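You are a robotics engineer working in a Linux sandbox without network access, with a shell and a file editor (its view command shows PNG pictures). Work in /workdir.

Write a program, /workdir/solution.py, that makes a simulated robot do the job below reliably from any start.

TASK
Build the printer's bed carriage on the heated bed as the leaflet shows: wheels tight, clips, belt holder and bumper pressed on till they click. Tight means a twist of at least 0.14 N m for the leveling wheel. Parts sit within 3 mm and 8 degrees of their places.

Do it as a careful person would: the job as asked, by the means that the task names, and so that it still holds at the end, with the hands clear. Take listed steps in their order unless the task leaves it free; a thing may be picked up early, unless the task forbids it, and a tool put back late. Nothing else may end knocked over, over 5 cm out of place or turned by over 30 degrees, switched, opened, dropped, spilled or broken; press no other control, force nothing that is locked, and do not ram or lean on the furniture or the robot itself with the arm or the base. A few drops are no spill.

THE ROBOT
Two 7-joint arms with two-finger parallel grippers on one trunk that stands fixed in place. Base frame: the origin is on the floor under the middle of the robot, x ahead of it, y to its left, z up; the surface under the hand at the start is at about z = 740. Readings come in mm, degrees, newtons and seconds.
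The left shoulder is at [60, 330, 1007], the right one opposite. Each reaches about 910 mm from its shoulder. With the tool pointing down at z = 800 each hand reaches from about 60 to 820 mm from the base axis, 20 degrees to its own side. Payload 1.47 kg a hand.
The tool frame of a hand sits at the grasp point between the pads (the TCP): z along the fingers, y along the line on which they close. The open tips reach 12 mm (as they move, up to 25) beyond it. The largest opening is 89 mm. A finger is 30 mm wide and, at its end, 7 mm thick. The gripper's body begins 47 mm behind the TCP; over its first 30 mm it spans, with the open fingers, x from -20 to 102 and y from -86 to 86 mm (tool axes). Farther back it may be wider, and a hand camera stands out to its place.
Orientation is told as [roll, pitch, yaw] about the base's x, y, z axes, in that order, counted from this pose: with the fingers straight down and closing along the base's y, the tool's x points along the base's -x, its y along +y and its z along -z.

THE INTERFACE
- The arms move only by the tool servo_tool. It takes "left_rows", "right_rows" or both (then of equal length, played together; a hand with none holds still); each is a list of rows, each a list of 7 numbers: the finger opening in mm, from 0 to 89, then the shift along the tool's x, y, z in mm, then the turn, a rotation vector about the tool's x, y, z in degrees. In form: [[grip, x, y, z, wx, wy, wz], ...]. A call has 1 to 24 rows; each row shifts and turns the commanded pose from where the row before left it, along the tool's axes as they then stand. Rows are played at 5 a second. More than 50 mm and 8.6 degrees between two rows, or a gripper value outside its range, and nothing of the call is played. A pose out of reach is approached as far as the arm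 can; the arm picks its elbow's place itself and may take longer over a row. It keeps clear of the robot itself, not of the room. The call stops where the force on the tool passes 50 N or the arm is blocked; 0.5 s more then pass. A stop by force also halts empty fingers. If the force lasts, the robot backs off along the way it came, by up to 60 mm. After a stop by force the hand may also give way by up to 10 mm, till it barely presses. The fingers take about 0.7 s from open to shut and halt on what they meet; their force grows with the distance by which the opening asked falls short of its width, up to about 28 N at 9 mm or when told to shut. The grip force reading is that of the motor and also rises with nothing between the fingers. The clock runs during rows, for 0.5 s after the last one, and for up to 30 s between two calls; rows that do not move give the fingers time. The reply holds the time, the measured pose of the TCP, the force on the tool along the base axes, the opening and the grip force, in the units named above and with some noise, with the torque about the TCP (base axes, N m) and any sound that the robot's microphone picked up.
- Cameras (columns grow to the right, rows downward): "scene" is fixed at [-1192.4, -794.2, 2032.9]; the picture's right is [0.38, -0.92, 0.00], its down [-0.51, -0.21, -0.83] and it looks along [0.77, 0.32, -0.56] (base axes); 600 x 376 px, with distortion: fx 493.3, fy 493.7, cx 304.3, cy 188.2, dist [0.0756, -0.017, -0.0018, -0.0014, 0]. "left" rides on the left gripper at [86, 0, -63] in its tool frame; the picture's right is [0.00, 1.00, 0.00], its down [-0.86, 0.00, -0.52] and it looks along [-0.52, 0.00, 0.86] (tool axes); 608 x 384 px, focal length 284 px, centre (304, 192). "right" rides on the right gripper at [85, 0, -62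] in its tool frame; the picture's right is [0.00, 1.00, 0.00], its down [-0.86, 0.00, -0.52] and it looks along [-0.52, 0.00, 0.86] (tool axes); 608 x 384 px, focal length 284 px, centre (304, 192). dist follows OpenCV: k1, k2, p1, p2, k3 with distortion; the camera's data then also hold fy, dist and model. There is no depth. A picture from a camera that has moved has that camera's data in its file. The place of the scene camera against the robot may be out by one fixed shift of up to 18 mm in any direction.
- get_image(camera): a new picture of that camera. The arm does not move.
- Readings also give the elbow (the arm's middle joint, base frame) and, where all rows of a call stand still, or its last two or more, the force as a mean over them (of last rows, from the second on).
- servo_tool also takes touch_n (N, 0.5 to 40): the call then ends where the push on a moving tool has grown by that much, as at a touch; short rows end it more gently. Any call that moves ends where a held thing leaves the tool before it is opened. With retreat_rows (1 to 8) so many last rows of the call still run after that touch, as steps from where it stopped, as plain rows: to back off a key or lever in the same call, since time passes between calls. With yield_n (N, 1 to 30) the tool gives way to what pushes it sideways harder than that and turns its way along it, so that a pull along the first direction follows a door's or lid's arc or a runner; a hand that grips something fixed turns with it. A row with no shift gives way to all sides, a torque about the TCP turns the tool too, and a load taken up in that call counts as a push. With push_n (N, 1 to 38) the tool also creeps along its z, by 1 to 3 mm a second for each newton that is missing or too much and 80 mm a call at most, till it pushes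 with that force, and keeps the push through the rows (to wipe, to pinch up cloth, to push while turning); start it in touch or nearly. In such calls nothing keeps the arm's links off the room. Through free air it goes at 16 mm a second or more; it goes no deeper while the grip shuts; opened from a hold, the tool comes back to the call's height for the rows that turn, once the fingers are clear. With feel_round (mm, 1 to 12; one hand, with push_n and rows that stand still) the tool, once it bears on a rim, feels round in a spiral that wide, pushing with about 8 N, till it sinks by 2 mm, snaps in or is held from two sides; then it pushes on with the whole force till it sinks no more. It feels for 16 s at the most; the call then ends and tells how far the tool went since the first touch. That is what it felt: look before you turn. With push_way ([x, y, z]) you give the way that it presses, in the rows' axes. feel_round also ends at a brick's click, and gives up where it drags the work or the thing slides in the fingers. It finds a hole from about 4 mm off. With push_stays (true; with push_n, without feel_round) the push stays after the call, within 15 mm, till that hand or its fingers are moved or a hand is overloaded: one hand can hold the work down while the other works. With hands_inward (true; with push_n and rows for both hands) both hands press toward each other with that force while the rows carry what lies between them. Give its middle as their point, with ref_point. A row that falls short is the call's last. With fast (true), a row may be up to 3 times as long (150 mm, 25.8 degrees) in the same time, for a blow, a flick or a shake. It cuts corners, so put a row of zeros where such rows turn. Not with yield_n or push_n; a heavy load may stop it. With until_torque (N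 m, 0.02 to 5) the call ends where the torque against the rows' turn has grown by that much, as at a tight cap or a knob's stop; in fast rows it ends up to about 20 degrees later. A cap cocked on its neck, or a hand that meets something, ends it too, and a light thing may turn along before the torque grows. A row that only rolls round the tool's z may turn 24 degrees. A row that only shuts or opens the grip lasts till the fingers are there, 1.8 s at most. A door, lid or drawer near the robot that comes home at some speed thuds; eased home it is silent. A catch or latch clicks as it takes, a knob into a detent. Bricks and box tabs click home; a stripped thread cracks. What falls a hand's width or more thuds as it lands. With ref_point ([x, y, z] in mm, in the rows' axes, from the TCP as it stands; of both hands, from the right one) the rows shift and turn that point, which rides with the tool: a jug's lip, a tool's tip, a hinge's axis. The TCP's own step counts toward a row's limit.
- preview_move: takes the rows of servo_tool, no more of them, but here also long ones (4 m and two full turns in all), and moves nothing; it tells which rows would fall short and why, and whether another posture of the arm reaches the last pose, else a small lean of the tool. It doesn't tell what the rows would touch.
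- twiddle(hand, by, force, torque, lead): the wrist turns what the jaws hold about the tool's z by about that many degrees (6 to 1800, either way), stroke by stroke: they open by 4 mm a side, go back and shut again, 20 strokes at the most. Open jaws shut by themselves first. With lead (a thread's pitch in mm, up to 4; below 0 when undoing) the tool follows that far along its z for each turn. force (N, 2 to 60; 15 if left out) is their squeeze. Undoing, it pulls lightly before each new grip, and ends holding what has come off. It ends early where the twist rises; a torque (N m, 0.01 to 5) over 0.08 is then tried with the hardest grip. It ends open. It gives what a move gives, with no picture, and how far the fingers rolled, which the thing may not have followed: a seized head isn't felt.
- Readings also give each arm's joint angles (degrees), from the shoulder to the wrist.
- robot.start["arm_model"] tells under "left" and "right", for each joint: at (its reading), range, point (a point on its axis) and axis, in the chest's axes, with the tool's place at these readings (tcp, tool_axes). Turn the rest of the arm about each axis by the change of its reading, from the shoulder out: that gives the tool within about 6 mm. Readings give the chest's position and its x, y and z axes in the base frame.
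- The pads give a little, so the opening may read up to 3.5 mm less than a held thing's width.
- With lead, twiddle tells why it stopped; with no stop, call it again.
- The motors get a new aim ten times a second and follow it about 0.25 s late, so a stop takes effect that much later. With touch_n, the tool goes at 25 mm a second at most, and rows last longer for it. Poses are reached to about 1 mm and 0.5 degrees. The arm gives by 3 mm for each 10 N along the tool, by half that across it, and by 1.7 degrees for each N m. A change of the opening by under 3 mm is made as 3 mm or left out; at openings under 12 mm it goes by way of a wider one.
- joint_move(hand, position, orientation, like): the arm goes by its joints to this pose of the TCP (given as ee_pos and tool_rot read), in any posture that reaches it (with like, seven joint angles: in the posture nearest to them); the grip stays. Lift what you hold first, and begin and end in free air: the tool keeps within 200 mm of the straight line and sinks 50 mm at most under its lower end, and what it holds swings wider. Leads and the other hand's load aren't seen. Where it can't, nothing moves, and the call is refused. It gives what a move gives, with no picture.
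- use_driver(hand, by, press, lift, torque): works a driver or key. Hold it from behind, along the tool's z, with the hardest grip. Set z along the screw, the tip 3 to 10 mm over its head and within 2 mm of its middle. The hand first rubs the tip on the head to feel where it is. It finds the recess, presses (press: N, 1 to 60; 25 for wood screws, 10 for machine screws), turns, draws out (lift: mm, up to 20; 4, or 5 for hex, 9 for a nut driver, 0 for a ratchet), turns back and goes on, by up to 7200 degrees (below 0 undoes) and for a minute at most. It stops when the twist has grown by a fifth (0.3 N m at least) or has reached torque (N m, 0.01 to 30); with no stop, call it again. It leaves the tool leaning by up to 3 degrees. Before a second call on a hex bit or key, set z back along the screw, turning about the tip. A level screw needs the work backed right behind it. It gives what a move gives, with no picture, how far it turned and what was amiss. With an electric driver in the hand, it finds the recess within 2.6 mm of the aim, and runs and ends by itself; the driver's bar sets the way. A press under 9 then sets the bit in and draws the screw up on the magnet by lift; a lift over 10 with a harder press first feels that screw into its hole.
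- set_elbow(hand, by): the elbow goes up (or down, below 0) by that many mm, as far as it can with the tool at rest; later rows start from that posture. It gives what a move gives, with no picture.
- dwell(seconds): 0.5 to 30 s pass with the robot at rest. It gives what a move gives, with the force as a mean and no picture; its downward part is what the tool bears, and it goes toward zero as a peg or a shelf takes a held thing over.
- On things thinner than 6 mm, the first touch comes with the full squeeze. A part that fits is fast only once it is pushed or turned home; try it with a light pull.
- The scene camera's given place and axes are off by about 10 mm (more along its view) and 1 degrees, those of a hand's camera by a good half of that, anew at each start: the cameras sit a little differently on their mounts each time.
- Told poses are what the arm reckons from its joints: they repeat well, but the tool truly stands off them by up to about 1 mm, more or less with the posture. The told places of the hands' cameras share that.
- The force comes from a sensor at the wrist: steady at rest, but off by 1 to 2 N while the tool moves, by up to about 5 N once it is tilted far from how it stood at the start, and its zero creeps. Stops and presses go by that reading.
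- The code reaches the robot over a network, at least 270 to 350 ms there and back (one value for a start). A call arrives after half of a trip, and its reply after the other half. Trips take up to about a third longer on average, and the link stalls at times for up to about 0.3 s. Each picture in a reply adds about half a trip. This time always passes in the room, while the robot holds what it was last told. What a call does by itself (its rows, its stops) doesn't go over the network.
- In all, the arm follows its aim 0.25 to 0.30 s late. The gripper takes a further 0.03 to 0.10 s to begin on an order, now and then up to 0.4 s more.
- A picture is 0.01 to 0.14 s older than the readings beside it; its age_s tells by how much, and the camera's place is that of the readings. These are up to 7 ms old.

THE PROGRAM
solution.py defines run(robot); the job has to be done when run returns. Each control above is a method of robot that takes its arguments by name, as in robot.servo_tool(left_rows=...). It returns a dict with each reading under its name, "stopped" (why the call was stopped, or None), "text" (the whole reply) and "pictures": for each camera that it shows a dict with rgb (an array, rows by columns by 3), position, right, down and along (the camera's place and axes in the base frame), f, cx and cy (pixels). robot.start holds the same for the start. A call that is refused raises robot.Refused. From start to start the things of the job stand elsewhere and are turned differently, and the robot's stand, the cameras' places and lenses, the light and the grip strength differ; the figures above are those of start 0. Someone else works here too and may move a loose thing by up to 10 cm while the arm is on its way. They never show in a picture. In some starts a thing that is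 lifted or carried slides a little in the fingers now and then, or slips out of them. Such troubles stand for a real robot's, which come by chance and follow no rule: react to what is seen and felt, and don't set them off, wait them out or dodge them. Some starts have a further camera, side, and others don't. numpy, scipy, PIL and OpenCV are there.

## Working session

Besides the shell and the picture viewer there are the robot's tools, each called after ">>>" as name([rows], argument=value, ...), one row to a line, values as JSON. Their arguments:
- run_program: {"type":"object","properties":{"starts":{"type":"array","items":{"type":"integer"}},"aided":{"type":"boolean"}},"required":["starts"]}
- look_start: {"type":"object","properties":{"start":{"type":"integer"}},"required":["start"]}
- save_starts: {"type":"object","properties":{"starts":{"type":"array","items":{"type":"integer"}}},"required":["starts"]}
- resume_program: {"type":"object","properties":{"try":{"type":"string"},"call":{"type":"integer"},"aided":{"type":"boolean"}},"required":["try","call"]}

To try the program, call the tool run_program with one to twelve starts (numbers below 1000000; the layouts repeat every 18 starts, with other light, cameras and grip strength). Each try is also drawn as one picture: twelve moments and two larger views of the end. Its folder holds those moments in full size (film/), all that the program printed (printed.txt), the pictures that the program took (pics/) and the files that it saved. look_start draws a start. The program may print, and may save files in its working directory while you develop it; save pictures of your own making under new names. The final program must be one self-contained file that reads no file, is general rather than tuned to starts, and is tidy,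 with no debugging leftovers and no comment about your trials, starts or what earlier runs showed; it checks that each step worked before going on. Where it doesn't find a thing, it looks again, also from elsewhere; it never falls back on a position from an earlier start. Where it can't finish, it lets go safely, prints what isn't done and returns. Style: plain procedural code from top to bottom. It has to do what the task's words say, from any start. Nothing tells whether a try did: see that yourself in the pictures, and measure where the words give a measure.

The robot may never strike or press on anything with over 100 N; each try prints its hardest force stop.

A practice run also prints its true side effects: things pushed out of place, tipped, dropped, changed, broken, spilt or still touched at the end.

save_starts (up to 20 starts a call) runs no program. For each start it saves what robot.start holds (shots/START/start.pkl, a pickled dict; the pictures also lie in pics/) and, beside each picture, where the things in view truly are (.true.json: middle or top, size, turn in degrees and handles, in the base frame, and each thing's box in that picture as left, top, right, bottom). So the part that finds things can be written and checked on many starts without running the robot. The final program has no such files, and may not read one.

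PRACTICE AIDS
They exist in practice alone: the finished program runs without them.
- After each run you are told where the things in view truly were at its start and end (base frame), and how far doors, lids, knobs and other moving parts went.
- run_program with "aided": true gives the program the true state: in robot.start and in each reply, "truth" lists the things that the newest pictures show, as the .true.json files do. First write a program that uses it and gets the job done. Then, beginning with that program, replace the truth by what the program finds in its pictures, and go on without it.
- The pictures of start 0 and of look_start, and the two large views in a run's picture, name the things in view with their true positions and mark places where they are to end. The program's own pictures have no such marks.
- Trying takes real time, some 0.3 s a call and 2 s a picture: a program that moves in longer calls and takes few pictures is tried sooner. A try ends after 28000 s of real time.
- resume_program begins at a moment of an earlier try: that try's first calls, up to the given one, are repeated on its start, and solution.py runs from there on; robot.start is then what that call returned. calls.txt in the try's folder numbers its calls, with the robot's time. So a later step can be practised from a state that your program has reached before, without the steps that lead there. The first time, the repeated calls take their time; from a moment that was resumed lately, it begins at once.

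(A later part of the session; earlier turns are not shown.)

>>> run_program(starts=[72,74,75,77,79,82,83,85,87,89], aided=true)

```text
start 72: the program ran to its end; ended at 2054 s after 950 calls; force stops 0; side effects: none; picture: runs/035_start72/film.png
truly, at the start (base frame, mm): terminal cover middle [263.0, -34.0, 748.0], turned -152.0 degrees; short spacer middle [501.0, -194.0, 747.0], turned -107.0 degrees; tall spacer middle [426.0, -281.0, 749.0], turned -71.0 degrees; tall spacer middle [644.0, -306.0, 749.0], turned 82.0 degrees; tall spacer middle [308.0, -242.0, 749.0], turned -38.0 degrees; carriage plate middle [411.0, 240.0, 770.0], turned -92.0 degrees; linear bearing middle [285.0, -374.0, 747.0], turned 37.0 degrees; linear bearing middle [275.0, -181.0, 747.0], turned -79.0 degrees; linear bearing middle [584.0, -239.0, 747.0], turned -136.0 degrees; leveling wheel middle [539.0, -311.0, 747.0], turned 106.0 degrees; leveling wheel middle [392.0, -393.0, 747.0], turned 126.0 degrees; leveling wheel middle [527.0, -381.0, 747.0], turned 21.0 degrees; leveling wheel middle [404.0, -501.0, 747.0], turned -169.0 degrees; bearing clip middle [270.0, 158.0, 748.0], turned -13.0 degrees; bearing clip middle [279.0, -109.0, 748.0], turned 129.0 degrees; bearing clip middle [519.0, -257.0, 748.0], turned -179.0 degrees
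truly, at the end (base frame, mm): terminal cover middle [534.0, 67.0, 757.0], turned -90.0 degrees; tall spacer middle [528.0, -85.0, 758.0], turned -52.0 degrees; tall spacer middle [358.0, 85.0, 758.0], turned 140.0 degrees; tall spacer middle [358.0, -86.0, 758.0], turned -6.0 degrees; carriage plate middle [443.0, 0.0, 773.0], turned -90.0 degrees; linear bearing middle [409.0, 43.0, 781.0], turned 90.0 degrees; linear bearing middle [443.0, -43.0, 780.0], turned -90.0 degrees; linear bearing middle [477.0, 43.0, 780.0], turned -90.0 degrees; leveling wheel middle [527.0, 85.0, 778.0], turned 140.0 degrees; leveling wheel middle [357.0, -85.0, 778.0], turned 96.0 degrees; leveling wheel middle [527.0, -85.0, 781.0], turned 48.0 degrees; leveling wheel middle [357.0, 85.0, 781.0], turned -74.0 degrees; bearing clip middle [443.0, -42.0, 782.0], turned -90.0 degrees; bearing clip middle [409.0, 42.0, 782.0], turned -90.0 degrees; bearing clip middle [477.0, 42.0, 782.0], turned 90.0 degrees; belt holder middle [443.0, 0.0, 782.0], turned 90.0 degrees

start 74: the program ran to its end; ended at 389 s after 144 calls; force stops 0; side effects: none; picture: runs/035_start74/film.png
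truly, at the start (base frame, mm): terminal cover middle [428.0, 174.0, 748.0], turned -157.0 degrees; short spacer middle [433.0, -181.0, 747.0], turned -42.0 degrees; tall spacer middle [727.0, -226.0, 749.0], turned 102.0 degrees; tall spacer middle [679.0, -238.0, 749.0], turned 18.0 degrees; tall spacer middle [800.0, -430.0, 749.0], turned -149.0 degrees; carriage plate middle [658.0, 246.0, 770.0], turned -107.0 degrees; linear bearing middle [768.0, -124.0, 747.0], turned 63.0 degrees; linear bearing middle [650.0, -360.0, 747.0], turned -67.0 degrees; linear bearing middle [581.0, -372.0, 747.0], turned -160.0 degrees; leveling wheel middle [385.0, -171.0, 747.0], turned -89.0 degrees; leveling wheel middle [703.0, -501.0, 747.0], turned 141.0 degrees; leveling wheel middle [642.0, -421.0, 747.0], turned 122.0 degrees; leveling wheel middle [789.0, -231.0, 747.0], turned 136.0 degrees; bearing clip middle [432.0, -451.0, 748.0], turned 117.0 degrees; bearing clip middle [431.0, -258.0, 748.0], turned -54.0 degrees; bearing clip middle [526.0, -523.0, 748.0], turned 12.0 degrees
truly, at the end (base frame, mm): terminal cover middle [755.0, 9.0, 748.0], turned -94.0 degrees; short spacer middle [433.0, -181.0, 747.0], turned -42.0 degrees; tall spacer middle [727.0, -226.0, 749.0], turned 102.0 degrees; tall spacer middle [679.0, -238.0, 749.0], turned 18.0 degrees; tall spacer middle [800.0, -430.0, 749.0], turned -149.0 degrees; carriage plate middle [658.0, 246.0, 770.0], turned -107.0 degrees; linear bearing middle [768.0, -124.0, 747.0], turned 63.0 degrees; linear bearing middle [650.0, -360.0, 747.0], turned -67.0 degrees; linear bearing middle [581.0, -372.0, 747.0], turned -160.0 degrees; leveling wheel middle [385.0, -171.0, 747.0], turned -89.0 degrees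; leveling wheel middle [703.0, -501.0, 747.0], turned 141.0 degrees; leveling wheel middle [642.0, -421.0, 747.0], turned 122.0 degrees; leveling wheel middle [789.0, -231.0, 747.0], turned 136.0 degrees; bearing clip middle [432.0, -451.0, 748.0], turned 117.0 degrees; bearing clip middle [431.0, -258.0, 748.0], turned -54.0 degrees; bearing clip middle [526.0, -523.0, 748.0], turned 12.0 degrees
Stopped: the cover could not be fitted. Not done: cover, tall spacer, tall spacer, tall spacer, short spacer, plate, wheel, wheel, wheel, wheel, bearing, bearing, bearing, clip, clip, clip, bumper, holder.

start 75: the program ran to its end; ended at 2491 s after 1194 calls; force stops 0; side effects: none; picture: runs/035_start75/film.png
truly, at the start (base frame, mm): terminal cover middle [533.0, 404.0, 748.0], turned -12.0 degrees; short spacer middle [762.0, -407.0, 747.0], turned 150.0 degrees; tall spacer middle [808.0, -366.0, 749.0], turned 98.0 degrees; tall spacer middle [702.0, -89.0, 749.0], turned -14.0 degrees; carriage plate middle [696.0, 352.0, 770.0], turned -105.0 degrees; linear bearing middle [773.0, -84.0, 747.0], turned 49.0 degrees; leveling wheel middle [445.0, -236.0, 747.0], turned 53.0 degrees; leveling wheel middle [647.0, -106.0, 747.0], turned 110.0 degrees; leveling wheel middle [648.0, -184.0, 747.0], turned 39.0 degrees; leveling wheel middle [688.0, -259.0, 747.0], turned -53.0 degrees; bearing clip middle [476.0, -70.0, 748.0], turned -43.0 degrees; bearing clip middle [745.0, -134.0, 748.0], turned -57.0 degrees; bearing clip middle [543.0, -371.0, 748.0], turned 135.0 degrees; belt holder middle [439.0, 383.0, 750.0], turned 7.0 degrees; end bumper middle [450.0, 223.0, 749.0], turned 117.0 degrees
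truly, at the end (base frame, mm): terminal cover middle [734.0, 166.0, 757.0], turned -90.0 degrees; short spacer middle [728.0, 184.0, 759.0], turned -92.0 degrees; tall spacer middle [558.0, 14.0, 758.0], turned -143.0 degrees; tall spacer middle [557.0, 184.0, 758.0], turned 148.0 degrees; tall spacer middle [728.0, 14.0, 758.0], turned -14.0 degrees; carriage plate middle [643.0, 98.0, 773.0], turned -90.0 degrees; linear bearing middle [677.0, 141.0, 781.0], turned -90.0 degrees; linear bearing middle [643.0, 55.0, 781.0], turned -90.0 degrees; leveling wheel middle [557.0, 14.0, 778.0], turned -40.0 degrees; leveling wheel middle [727.0, 184.0, 781.0], turned 124.0 degrees; leveling wheel middle [727.0, 14.0, 778.0], turned 13.0 degrees; leveling wheel middle [557.0, 184.0, 781.0], turned -6.0 degrees; bearing clip middle [677.0, 140.0, 782.0], turned 90.0 degrees; bearing clip middle [643.0, 56.0, 782.0], turned -90.0 degrees; bearing clip middle [609.0, 140.0, 782.0], turned -90.0 degrees; belt holder middle [643.0, 98.0, 782.0], turned 90.0 degrees

start 77: the program ran to its end; ended at 2642 s after 1292 calls; force stops 0; side effects: none; picture: runs/035_start77/film.png
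truly, at the start (base frame, mm): terminal cover middle [306.0, 411.0, 748.0], turned -39.0 degrees; short spacer middle [617.0, -231.0, 747.0], turned -125.0 degrees; tall spacer middle [284.0, -284.0, 749.0], turned -116.0 degrees; tall spacer middle [409.0, -121.0, 749.0], turned -174.0 degrees; tall spacer middle [294.0, -74.0, 749.0], turned -125.0 degrees; carriage plate middle [474.0, 394.0, 770.0], turned -72.0 degrees; linear bearing middle [485.0, -256.0, 747.0], turned -31.0 degrees; linear bearing middle [579.0, -124.0, 747.0], turned -94.0 degrees; linear bearing middle [532.0, -141.0, 747.0], turned -128.0 degrees; leveling wheel middle [475.0, -108.0, 747.0], turned -126.0 degrees; leveling wheel middle [608.0, -1.0, 747.0], turned -172.0 degrees; leveling wheel middle [324.0, -351.0, 747.0], turned 89.0 degrees; leveling wheel middle [451.0, -419.0, 747.0], turned -130.0 degrees; bearing clip middle [521.0, -196.0, 748.0], turned -117.0 degrees; bearing clip middle [288.0, -131.0, 748.0], turned -66.0 degrees; bearing clip middle [261.0, -198.0, 748.0], turned -93.0 degrees
truly, at the end (base frame, mm): terminal cover middle [534.0, 167.0, 757.0], turned -90.0 degrees; short spacer middle [528.0, 185.0, 759.0], turned 152.0 degrees; tall spacer middle [358.0, 185.0, 758.0], turned -88.0 degrees; tall spacer middle [528.0, 15.0, 758.0], turned -160.0 degrees; tall spacer middle [358.0, 15.0, 758.0], turned -109.0 degrees; carriage plate middle [442.0, 99.0, 773.0], turned -90.0 degrees; linear bearing middle [442.0, 57.0, 781.0], turned 90.0 degrees; linear bearing middle [409.0, 141.0, 781.0], turned -90.0 degrees; linear bearing middle [477.0, 142.0, 781.0], turned -90.0 degrees; leveling wheel middle [528.0, 15.0, 778.0], turned -107.0 degrees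; leveling wheel middle [528.0, 185.0, 778.0], turned -151.0 degrees; leveling wheel middle [358.0, 185.0, 781.0], turned 150.0 degrees; leveling wheel middle [358.0, 15.0, 781.0], turned -40.0 degrees; bearing clip middle [476.0, 141.0, 782.0], turned -90.0 degrees; bearing clip middle [442.0, 57.0, 782.0], turned 90.0 degrees; bearing clip middle [408.0, 141.0, 782.0], turned -90.0 degrees

start 79: the program ran to its end; ended at 2163 s after 1016 calls; force stops 0; side effects: none; picture: runs/035_start79/film.png
truly, at the start (base frame, mm): terminal cover middle [257.0, 321.0, 748.0], turned -41.0 degrees; tall spacer middle [441.0, -270.0, 749.0], turned 133.0 degrees; tall spacer middle [608.0, -118.0, 749.0], turned -155.0 degrees; carriage plate middle [505.0, 307.0, 770.0], turned -96.0 degrees; linear bearing middle [294.0, -13.0, 747.0], turned 171.0 degrees; linear bearing middle [664.0, -268.0, 747.0], turned 144.0 degrees; leveling wheel middle [424.0, -120.0, 747.0], turned 42.0 degrees; leveling wheel middle [591.0, -291.0, 747.0], turned -22.0 degrees; leveling wheel middle [579.0, -188.0, 747.0], turned 97.0 degrees; leveling wheel middle [516.0, -318.0, 747.0], turned 19.0 degrees; bearing clip middle [546.0, -131.0, 748.0], turned -51.0 degrees; bearing clip middle [466.0, -188.0, 748.0], turned -159.0 degrees; bearing clip middle [292.0, -235.0, 748.0], turned 2.0 degrees; belt holder middle [307.0, 212.0, 750.0], turned -68.0 degrees; carriage rest middle [505.0, 307.0, 752.0], turned -96.0 degrees; heated bed middle [442.0, 50.0, 761.0], turned -90.0 degrees
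truly, at the end (base frame, mm): terminal cover middle [534.0, 117.0, 757.0], turned -91.0 degrees; short spacer middle [528.0, 134.0, 759.0], turned -71.0 degrees; tall spacer middle [357.0, -36.0, 758.0], turned 163.0 degrees; tall spacer middle [358.0, 134.0, 758.0], turned -101.0 degrees; carriage plate middle [443.0, 49.0, 773.0], turned -90.0 degrees; linear bearing middle [409.0, 90.0, 780.0], turned 90.0 degrees; linear bearing middle [478.0, 90.0, 781.0], turned 90.0 degrees; linear bearing middle [443.0, 8.0, 781.0], turned -90.0 degrees; leveling wheel middle [528.0, 135.0, 781.0], turned 44.0 degrees; leveling wheel middle [358.0, 135.0, 781.0], turned 39.0 degrees; leveling wheel middle [528.0, -35.0, 781.0], turned 108.0 degrees; leveling wheel middle [358.0, -35.0, 778.0], turned 28.0 degrees; bearing clip middle [477.0, 91.0, 782.0], turned -90.0 degrees; bearing clip middle [443.0, 7.0, 782.0], turned -90.0 degrees; bearing clip middle [409.0, 91.0, 782.0], turned -90.0 degrees; belt holder middle [443.0, 49.0, 782.0], turned -90.0 degrees

start 82: the program ran to its end; ended at 368 s after 159 calls; force stops 0; side effects: none; picture: runs/035_start82/film.png
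truly, at the start (base frame, mm): terminal cover middle [458.0, 425.0, 748.0], turned -125.0 degrees; short spacer middle [310.0, -32.0, 747.0], turned 176.0 degrees; tall spacer middle [425.0, -427.0, 749.0], turned -100.0 degrees; tall spacer middle [518.0, -390.0, 749.0], turned -111.0 degrees; tall spacer middle [326.0, -219.0, 749.0], turned -178.0 degrees; carriage plate middle [524.0, 183.0, 770.0], turned -95.0 degrees; linear bearing middle [471.0, -308.0, 747.0], turned -12.0 degrees; linear bearing middle [587.0, -340.0, 747.0], turned 151.0 degrees; linear bearing middle [599.0, -227.0, 747.0], turned -98.0 degrees; leveling wheel middle [347.0, -462.0, 747.0], turned 0.0 degrees; leveling wheel middle [516.0, -259.0, 747.0], turned 88.0 degrees; leveling wheel middle [675.0, -483.0, 747.0], turned -12.0 degrees; leveling wheel middle [617.0, -280.0, 747.0], turned 150.0 degrees; bearing clip middle [315.0, -75.0, 748.0], turned -94.0 degrees; bearing clip middle [349.0, -307.0, 748.0], turned -84.0 degrees; bearing clip middle [579.0, -435.0, 748.0], turned 7.0 degrees
truly, at the end (base frame, mm): terminal cover middle [473.0, 303.0, 748.0], turned -115.0 degrees; short spacer middle [310.0, -32.0, 747.0], turned 176.0 degrees; tall spacer middle [425.0, -427.0, 749.0], turned -100.0 degrees; tall spacer middle [518.0, -390.0, 749.0], turned -111.0 degrees; tall spacer middle [326.0, -219.0, 749.0], turned -178.0 degrees; carriage plate middle [524.0, 183.0, 770.0], turned -95.0 degrees; linear bearing middle [471.0, -308.0, 747.0], turned -12.0 degrees; linear bearing middle [587.0, -340.0, 747.0], turned 151.0 degrees; leveling wheel middle [347.0, -462.0, 747.0], turned 0.0 degrees; leveling wheel middle [516.0, -259.0, 747.0], turned 88.0 degrees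; leveling wheel middle [617.0, -280.0, 747.0], turned 150.0 degrees; bearing clip middle [315.0, -75.0, 748.0], turned -94.0 degrees; bearing clip middle [349.0, -307.0, 748.0], turned -84.0 degrees; bearing clip middle [579.0, -435.0, 748.0], turned 7.0 degrees; belt holder middle [372.0, 300.0, 750.0], turned -90.0 degrees; end bumper middle [304.0, 145.0, 749.0], turned 27.0 degrees
Stopped: the cover could not be fitted. Not done: cover, tall spacer, tall spacer, tall spacer, short spacer, plate, wheel, wheel, wheel, wheel, bearing, bearing, bearing, clip, clip, clip, bumper, holder.

start 83: the program ran to its end; ended at 4312 s after 2009 calls; force stops 0; side effects: none; picture: runs/035_start83/film.png
truly, at the start (base frame, mm): terminal cover middle [414.0, 259.0, 748.0], turned -120.0 degrees; short spacer middle [409.0, -267.0, 747.0], turned 139.0 degrees; tall spacer middle [801.0, -167.0, 749.0], turned -163.0 degrees; tall spacer middle [566.0, -126.0, 749.0], turned -123.0 degrees; tall spacer middle [389.0, -99.0, 749.0], turned 5.0 degrees; carriage plate middle [663.0, 317.0, 770.0], turned -60.0 degrees; linear bearing middle [577.0, -173.0, 747.0], turned 99.0 degrees; linear bearing middle [432.0, -316.0, 747.0], turned 172.0 degrees; linear bearing middle [668.0, -290.0, 747.0], turned 40.0 degrees; leveling wheel middle [430.0, -411.0, 747.0], turned -146.0 degrees; leveling wheel middle [685.0, -173.0, 747.0], turned -70.0 degrees; leveling wheel middle [772.0, -445.0, 747.0], turned 37.0 degrees; leveling wheel middle [699.0, -386.0, 747.0], turned -75.0 degrees; bearing clip middle [415.0, 135.0, 748.0], turned 169.0 degrees; bearing clip middle [447.0, -188.0, 748.0], turned 44.0 degrees; bearing clip middle [606.0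, -288.0, 748.0], turned -62.0 degrees
truly, at the end (base frame, mm): tall spacer middle [507.0, 136.0, 758.0], turned -124.0 degrees; carriage plate middle [591.0, 51.0, 773.0], turned -90.0 degrees; linear bearing middle [639.0, 215.0, 747.0], turned 71.0 degrees; leveling wheel middle [507.0, -35.0, 778.0], turned -26.0 degrees; leveling wheel middle [677.0, 135.0, 781.0], turned -53.0 degrees; leveling wheel middle [507.0, 135.0, 781.0], turned 128.0 degrees; leveling wheel middle [677.0, -35.0, 778.0], turned -75.0 degrees; bearing clip middle [591.0, 9.0, 782.0], turned 90.0 degrees; bearing clip middle [557.0, 93.0, 782.0], turned 90.0 degrees; bearing clip middle [625.0, 93.0, 782.0], turned -90.0 degrees; belt holder middle [591.0, 51.0, 782.0], turned -90.0 degrees; end bumper middle [506.0, 51.0, 780.0], turned 46.0 degrees

start 85: the program ran to its end; ended at 4265 s after 1882 calls; force stops 0; side effects: none; picture: runs/035_start85/film.png
truly, at the start (base frame, mm): terminal cover middle [359.0, 342.0, 748.0], turned 89.0 degrees; short spacer middle [456.0, -413.0, 747.0], turned -122.0 degrees; tall spacer middle [545.0, -404.0, 749.0], turned 49.0 degrees; tall spacer middle [362.0, -413.0, 749.0], turned -85.0 degrees; tall spacer middle [758.0, -427.0, 749.0], turned 7.0 degrees; carriage plate middle [526.0, 259.0, 770.0], turned -104.0 degrees; linear bearing middle [314.0, -116.0, 747.0], turned 91.0 degrees; linear bearing middle [294.0, -27.0, 747.0], turned 114.0 degrees; linear bearing middle [596.0, -295.0, 747.0], turned -66.0 degrees; leveling wheel middle [652.0, -44.0, 747.0], turned -114.0 degrees; leveling wheel middle [644.0, -158.0, 747.0], turned 142.0 degrees; leveling wheel middle [479.0, -524.0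, 747.0], turned 168.0 degrees; leveling wheel middle [534.0, -271.0, 747.0], turned 63.0 degrees; bearing clip middle [501.0, -209.0, 748.0], turned -148.0 degrees; bearing clip middle [306.0, -213.0, 748.0], turned -115.0 degrees; bearing clip middle [511.0, -357.0, 748.0], turned 122.0 degrees
truly, at the end (base frame, mm): terminal cover middle [583.0, 17.0, 757.0], turned -90.0 degrees; short spacer middle [578.0, 34.0, 759.0], turned -120.0 degrees; tall spacer middle [578.0, -136.0, 758.0], turned 85.0 degrees; tall spacer middle [408.0, -136.0, 758.0], turned -40.0 degrees; tall spacer middle [408.0, 34.0, 758.0], turned 68.0 degrees; carriage plate middle [492.0, -52.0, 773.0], turned -90.0 degrees; linear bearing middle [492.0, -94.0, 781.0], turned -90.0 degrees; linear bearing middle [459.0, -11.0, 780.0], turned 90.0 degrees; linear bearing middle [527.0, -11.0, 780.0], turned -90.0 degrees; leveling wheel middle [408.0, -136.0, 778.0], turned -143.0 degrees; leveling wheel middle [578.0, -136.0, 778.0], turned 94.0 degrees; leveling wheel middle [94.0, 161.0, 53.0], turned 0.0 degrees; leveling wheel middle [578.0, 34.0, 781.0], turned 93.0 degrees; bearing clip middle [492.0, -94.0, 782.0], turned 91.0 degrees; bearing clip middle [461.0, -47.0, 760.0], turned 13.0 degrees; bearing clip middle [526.0, -10.0, 782.0], turned 90.0 degrees

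start 87: the program ran to its end; ended at 2647 s after 1247 calls; force stops 0; side effects: none; picture: runs/035_start87/film.png
truly, at the start (base frame, mm): terminal cover middle [422.0, 98.0, 748.0], turned 82.0 degrees; short spacer middle [585.0, -273.0, 747.0], turned -55.0 degrees; tall spacer middle [727.0, -248.0, 749.0], turned -167.0 degrees; tall spacer middle [751.0, -113.0, 749.0], turned 146.0 degrees; tall spacer middle [651.0, -165.0, 749.0], turned -3.0 degrees; carriage plate middle [645.0, 226.0, 770.0], turned -91.0 degrees; linear bearing middle [477.0, -380.0, 747.0], turned 79.0 degrees; linear bearing middle [730.0, -160.0, 747.0], turned -93.0 degrees; linear bearing middle [410.0, -382.0, 747.0], turned -125.0 degrees; leveling wheel middle [752.0, -338.0, 747.0], turned -118.0 degrees; leveling wheel middle [635.0, -488.0, 747.0], turned -129.0 degrees; leveling wheel middle [672.0, -277.0, 747.0], turned 14.0 degrees; leveling wheel middle [418.0, -441.0, 747.0], turned 120.0 degrees; bearing clip middle [587.0, -319.0, 748.0], turned -136.0 degrees; bearing clip middle [597.0, -159.0, 748.0], turned 80.0 degrees; bearing clip middle [426.0, -154.0, 748.0], turned 179.0 degrees
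truly, at the end (base frame, mm): terminal cover middle [683.0, 67.0, 757.0], turned -91.0 degrees; tall spacer middle [507.0, 85.0, 758.0], turned 20.0 degrees; carriage plate middle [591.0, 1.0, 773.0], turned -90.0 degrees; linear bearing middle [625.0, 42.0, 781.0], turned 90.0 degrees; linear bearing middle [629.0, 209.0, 748.0], turned 87.0 degrees; linear bearing middle [591.0, -41.0, 781.0], turned -90.0 degrees; leveling wheel middle [677.0, -85.0, 781.0], turned -162.0 degrees; leveling wheel middle [507.0, 85.0, 778.0], turned -26.0 degrees; leveling wheel middle [677.0, 85.0, 778.0], turned -60.0 degrees; leveling wheel middle [507.0, -85.0, 778.0], turned 142.0 degrees; bearing clip middle [625.0, 43.0, 782.0], turned -90.0 degrees; bearing clip middle [591.0, -41.0, 782.0], turned 90.0 degrees; bearing clip middle [557.0, 43.0, 782.0], turned 90.0 degrees; belt holder middle [591.0, 1.0, 782.0], turned 90.0 degrees; end bumper middle [506.0, 1.0, 780.0], turned 122.0 degrees

start 89: the program ran to its end; ended at 2162 s after 1038 calls; force stops 0; side effects: none; picture: runs/035_start89/film.png
truly, at the start (base frame, mm): terminal cover middle [405.0, -105.0, 748.0], turned -150.0 degrees; short spacer middle [689.0, -244.0, 747.0], turned -56.0 degrees; tall spacer middle [575.0, -245.0, 749.0], turned -88.0 degrees; tall spacer middle [393.0, -245.0, 749.0], turned 91.0 degrees; tall spacer middle [738.0, -457.0, 749.0], turned -98.0 degrees; carriage plate middle [621.0, 233.0, 770.0], turned -96.0 degrees; linear bearing middle [432.0, -396.0, 747.0], turned -33.0 degrees; linear bearing middle [693.0, -304.0, 747.0], turned 96.0 degrees; linear bearing middle [737.0, -98.0, 747.0], turned 78.0 degrees; leveling wheel middle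 [768.0, -27.0, 747.0], turned -54.0 degrees; leveling wheel middle [775.0, -227.0, 747.0], turned -79.0 degrees; leveling wheel middle [516.0, -510.0, 747.0], turned 67.0 degrees; leveling wheel middle [667.0, -453.0, 747.0], turned -91.0 degrees; bearing clip middle [411.0, 97.0, 748.0], turned 167.0 degrees; bearing clip middle [433.0, -298.0, 748.0], turned -15.0 degrees; bearing clip middle [421.0, -188.0, 748.0], turned -158.0 degrees
truly, at the end (base frame, mm): terminal cover middle [684.0, 17.0, 757.0], turned -91.0 degrees; tall spacer middle [508.0, -136.0, 758.0], turned 111.0 degrees; tall spacer middle [508.0, 35.0, 758.0], turned -37.0 degrees; carriage plate middle [592.0, -51.0, 773.0], turned -90.0 degrees; linear bearing middle [592.0, -94.0, 780.0], turned -90.0 degrees; linear bearing middle [626.0, -11.0, 780.0], turned -90.0 degrees; linear bearing middle [558.0, -8.0, 780.0], turned 90.0 degrees; leveling wheel middle [508.0, 34.0, 781.0], turned -34.0 degrees; leveling wheel middle [677.0, 34.0, 781.0], turned -36.0 degrees; leveling wheel middle [507.0, -136.0, 781.0], turned 104.0 degrees; leveling wheel middle [677.0, -136.0, 781.0], turned -61.0 degrees; bearing clip middle [592.0, -93.0, 782.0], turned 90.0 degrees; bearing clip middle [626.0, -10.0, 782.0], turned 90.0 degrees; bearing clip middle [558.0, -9.0, 782.0], turned -90.0 degrees; belt holder middle [592.0, -51.0, 782.0], turned 90.0 degrees; end bumper middle [507.0, -51.0, 780.0], turned -150.0 degrees
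```

```bash
cd /workdir && ls && wc -l src/*.py && cat build.sh
```

```text
build.sh
old
pics
probe.sh
runs
shots
solution.py
src
start0
tmp
   94 src/a_geom.py
   51 src/b_model.py
   55 src/c_shapes.py
  143 src/d_fit.py
  325 src/e_arms.py
   69 src/f_look.py
  104 src/g_find.py
  249 src/h_parts.py
  228 src/i_plan.py
  224 src/j_handle.py
  252 src/k_job.py
 1794 total
#!/bin/bash
# build.sh [extra files]: the program, with development tracing if files are given
cat src/[a-y]_*.py "$@" > solution.py; python3 -m pyflakes solution.py 2>/dev/null | head; python3 -c "import ast;ast.parse(open('solution.py').read())"
```

```bash
cd /workdir && python3 tmp/drops.py 035 2>&1 | tail -120; cat tmp/tr.sh tmp/sum.sh
```

```text
start72 64 cover [85. ok D(-28,10) S.71(-73,10,8)r0 X.68(-73,10,8)r0
start72 195 short spacer ok D(64,-143) X.57(59,-193,-1)r0
start72 263 wheel [85. ok D(89,-73) X.72(89,-177,-2)r0
start72 384 wheel [-85. ok D(-78,-162) X.70(-70,-219,5)r0
start72 659 clip [-34.3 ok D(-26,26) S.64(39,-8,15)r3 X.61(38,-8,11)r2 RESC X.68(9,-185,2)r2 X.58(8,-274,-1)r0 X.71(99,-185,2)r1
start72 887 holder [0. ok D(-29,330) X.69(-34,386,2)r0
start74 54 cover [85. FAIL D(95,55) X.70(162,59,-2)r1 NH X.70(162,59,-2)r1 NH X.69(162,59,-2)r1 NH X.71(162,59,-1)r1 NH X.70(162,59,-2)r1 NH X.64(162,59,-1)r1 NH X.70(162,59,-1)r1 NH X.68(162,59,-1)r1 NH X.68(162,59,-2)r1 NH
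start75 54 cover [85. ok D(-62,262) X.76(-127,303,-0)r0 slip on_its_way X.77(-138,301,-0)r0
start75 186 short spacer ok D(9,-8) S.71(-30,-54,8)r0 X.61(-30,-54,8)r0
start75 297 wheel [ ok D(43,-185) X.68(26,-233,-2)r0
start75 420 wheel [-85. ok D(-93,-103) X.75(-115,-153,-2)r0
start75 576 bearing [-34 FAIL D(-3,0) X.39(29,244,-3)r0a FM X.37(29,244,-1)r0a NW X.41(29,244,-2)r0a NR slip on_its_way
start75 751 clip [ ok D(-124,-141) X.51(-187,-165,-1)r0 X.73(-193,-196,2)r1
start75 973 bumper [-85. ok D(-162,85) X.50(-195,114,-0)r1 X.48(-212,-16,1)r0
start75 1064 holder [0. ok D(-171,237) S.15(-65,-11,10)r3 X.10(-65,-2,11)r3 X.16(-44,116,10)r3 X.15(21,-2,11)r3 X.09(42,115,10)r0 X.56(-205,284,2)r0
start77 73 cover [85. ok D(23,135) S.75(31,129,-0)r1 X.69(31,129,-1)r1 RESC X.68(98,-180,-1)r1 RESC X.65(9,-285,-1)r1 X.71(8,-284,18)r2 X.71(8,-284,-2)r0
start77 272 tall spacer ok D(-107,-117) X.87(-121,-163,-1)r1 X.03(-172,-105,-0)r0
start77 374 short spacer ok D(102,36) X.46(146,-44,-1)r1 X.37(98,-180,-2)r1 X.55(98,-182,-2)r0
start77 502 wheel [85. ok D(159,-86) X.69(167,-101,-2)r0
start77 593 wheel [ ok D(85,-85) S.90(42,-108,7)r2 X.73(42,-108,4)r2 RESC X.75(100,-181,-3)r2 X.54(8,-195,10)r1a X.69(8,-195,-2)r0
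start77 959 clip [ ok D(5,-181) X.53(-26,-247,-2)r0 X.56(7,-286,-2)r0 X.70(9,-285,2)r1
start77 1196 holder [0. ok D(-62,40) S.43(-88,27,31)r1 X.50(-88,27,31)r1 X.63(7,-284,1)r0
start79 64 cover [85. ok D(-124,227) X.77(-194,256,-1)r0
start79 104 tall spacer ok D(96,-97) X.83(140,-139,0)r0
start79 189 short spacer ok D(-36,50) S.34(-84,37,8)r0 X.33(-84,37,7)r0 X.09(-140,-63,-1)r1 X.15(-109,-116,3)r1 X.18(98,113,7)r1a S.35(-84,37,8)r0 X.33(-84,37,7)r0 X.16(3,114,4)r1 X.15(-44,114,4)r1 X.15(-114,-51,3)r1a
start79 476 wheel [-85. ok D(57,-334) X.67(74,-366,-2)r0
start79 588 bearing [34. ok D(-56,-9) X.43(-179,-13,-2)r0
start79 803 clip [-34.3 ok D(-35,46) S.51(-34,47,51)r2 X.55(-35,44,34)r1
start79 895 bumper [-85. ok D(-117,94) X.46(-188,129,-1)r1 X.49(-78,210,-0)r0
start82 56 cover [85. FAIL D(23,275) X.76(-7,352,-1)r0 RESC d_the_part X.73(-9,353,-1)r0 RESC d_the_part X.73(-12,355,-1)r0 RESC d_the_part
start83 56 cover [85. ok D(61,71) S.76(-3,109,8)r0 X.78(-3,109,8)r0
start83 134 tall spacer ok D(-132,-108) X.89(-187,-145,-0)r1 X.97(-187,-145,1)r0
start83 206 tall spacer ok D(156,-162) X.99(195,-205,0)r0
start83 254 short spacer ok D(85,85) S.64(43,24,8)r0 X.58(43,24,8)r0
start83 367 wheel [ ok D(101,-358) X.80(105,-415,-2)r0
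start83 456 wheel [-85. ok D(-139,-346) X.78(-152,-401,-2)r0
start83 570 bearing [34. ok D(32,24) S.18(-119,-50,7)r0 X.15(-119,-49,9)r0 X.10(-44,-115,3)r0a X.12(-114,8,3)r0 X.14(46,-115,2)r0a
start83 754 bearing [ ok D(-33,-109) S.20(-119,-50,8)r0 X.15(-119,-53,10)r0 X.12(-52,-96,8)r0 X.10(-105,45,30)r0 X.13(2,-119,8)r0 S.23(-96,-103,7)r0 X.14(-95,-101,6)r0 X.09(-54,-71,9)r0 X.17(-119,-49,9)r0 X.08(33,-64,29)r0 X.
start83 1018 bearing [-34 FAIL S.27(-43,-118,9)r0a X.16(-60,-119,3)r0 X.13(51,-120,4)r0 X.14(-115,-44,2)r0a X.15(-119,9,7)r0 S.23(-96,-103,6)r0 X.14(-95,-101,5)r0 X.13(32,-33,7)r0a X.15(-73,-235,5)r0a X.11(-119,44,4)r0a NS S.26(-91
start83 1909 holder [0. ok D(-75,66) S.44(-136,118,-0)r1 X.60(-132,118,4)r1a X.65(-184,38,2)r0
start85 62 cover [85. ok D(-21,229) S.13(85,-109,10)r0 X.14(93,-108,8)r1 X.12(106,82,6)r0a X.13(106,-94,6)r0 X.12(107,84,4)r0a S.64(-64,268,27)r0 X.63(-64,268,27)r0
start85 335 short spacer ok D(57,-18) S.70(44,-70,8)r0 X.59(44,-70,8)r0
start85 451 wheel [ ok D(83,-86) S.41(96,-84,19)r1 X.55(89,-74,29)r0 _its_place S.97(44,-90,7)r2 X.82(44,-90,6)r2 RESC X.83(-72,194,-3)r2 X.49(19,174,10)r1
start85 658 wheel [-85. ok D(89,-19) X.79(182,28,-2)r2 X.66(-178,76,10)r1
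start85 785 wheel [-85. FAIL D(-35,-306) X.79(-29,-366,-2)r0 _its_place S.08(-98,24,42)r1a X.15(-111,6,20)r1a X.09(-113,-30,11)r1a X.14(-111,76,20)r1a X.15(64,115,19)r1 S.24(-65,-221,18)r1 X.17(-64,-219,17)r1a X.18(-65,-290,16)r1
start85 1300 bearing [-34 ok D(-148,29) X.32(-192,18,-1)r0 slip on_its_way X.59(-174,21,4)r1 NW X.60(-174,21,3)r1 X.37(-190,46,-2)r0
start85 1415 clip [34.3 ok D(8,42) S.66(-46,91,12)r2 X.62(-46,90,11)r2 X.76(18,180,6)r3 X.74(17,180,2)r1
start85 1639 clip [-34.3 FAIL D(-44,26) S.65(-32,4,12)r2 X.47(-33,4,11)r2 NH X.46(-32,4,11)r2 NH X.44(-32,3,12)r1a NH X.49(-32,4,11)r2 NH X.45(-32,4,12)r2 NH X.45(-32,4,11)r2 NH X.46(-32,4,11)r2 NH X.45(-32,4,12)r2 NH X.45(-32,4,1
start85 1793 bumper [-85. ok D(-120,97) X.48(-132,134,0)r0
start87 73 cover [85. ok D(6,72) S.86(-46,72,8)r0 X.79(-46,72,8)r0
start87 185 tall spacer ok slip on_its_way X.83(167,-96,-0)r1 X.97(68,-169,0)r0
start87 255 short spacer ok D(49,-58) S.59(35,-106,8)r0 X.53(35,-106,8)r0
start87 345 wheel [85. ok D(81,-42) X.76(116,-143,-3)r2 X.55(-169,-226,10)r1 X.67(-172,-4,-2)r0
start87 515 wheel [-85. ok D(-127,-244) X.71(-137,-292,-2)r0
start87 602 wheel [-85. ok D(-35,-144) X.73(-30,-164,-2)r0
start87 728 bearing [-34 FAIL D(4,-3) X.30(37,210,-1)r0a NW X.27(37,211,-2)r0 FM X.27(36,212,-2)r0a FM
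start87 1038 holder [0. ok D(-134,338) X.61(-148,372,2)r0 slip on_its_way X.62(-32,226,2)r3 X.55(-91,211,5)r2a X.62(-81,204,6)r2 NI X.67(-77,203,7)r2 NI X.63(-73,201,7)r2
start89 65 cover [85. ok D(14,18) S.86(-27,17,8)r0 X.80(-27,17,8)r0
start89 222 plate [0. ok D(13,125) P+
start89 388 bearing [ ok D(-86,-205) X.42(-113,-257,-1)r0
start89 526 clip [ ok D(-126,78) X.69(-195,145,2)r2 X.57(-112,180,-1)r0 X.77(-113,181,2)r1
start89 705 bumper [-85. ok D(-85,-0) S.23(-50,115,9)r1a X.14(-85,-1,32)r0 X.22(-85,-2,33)r0 X.12(65,46,30)r1 X.14(-86,-2,32)r0 S.28(-85,-2,32)r0 X.16(-98,14,8)r1 X.20(-84,-1,32)r0 X.16(-85,-1,32)r0 X.19(-85,-1,32)r0
start89 949 holder [0. ok NW X.57(-196,3,2)r0 D(1,1) S.70(1,-2,34)r0 X.59(1,-2,34)r0
#!/bin/bash
# tr.sh RUN START a b [width]
grep -v twist /workdir/runs/$1_start$2/trace.txt | awk -v a=$3 -v b=$4 '$1>=a && $1<=b' | sed -e "s/stopped in row//; s/; cp now lies.*//; s/; cp is n.*//; s/np.float64//; s/array//; s/<run_path>.Snag: //; s/{'push_n': 6, 'feel_round': 4, 'push_way': \[[^]]*\]}/FEEL/; s/{'touch_n': \([0-9.]*\)}/T\1/; s/the \(left\|right\) tool went since the first touch/went/; s/(\(left\|right\) hand)://; s/  */ /g" | cut -c1-${5:-200}
#!/bin/bash
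# sum.sh RUN : one line per start plus troubles
for d in /workdir/runs/$1_start*; do t=$d/trace.txt
echo "${d##*/} steps $(grep -c '== ' $t) snaps $(grep -c 'snap' $t) tight $(python3 - $t <<'P'
import sys,re
out=[];last=None
for l in open(sys.argv[1]):
    if ' twist ' in l: last=l.split('twist ')[1].split()[0]
    if '== ' in l and last: out.append(last);last=None
print(' '.join(out))
P
) $(cat $d/printed.txt | head -3)"
grep -E "RECOVER|left the tool|stray|crack|thud|force on the tool pass|blocked|SLID" $t | cut -c1-${2:-170} | sed 's/<run_path>.Snag: //' | head -${3:-12}; done
```

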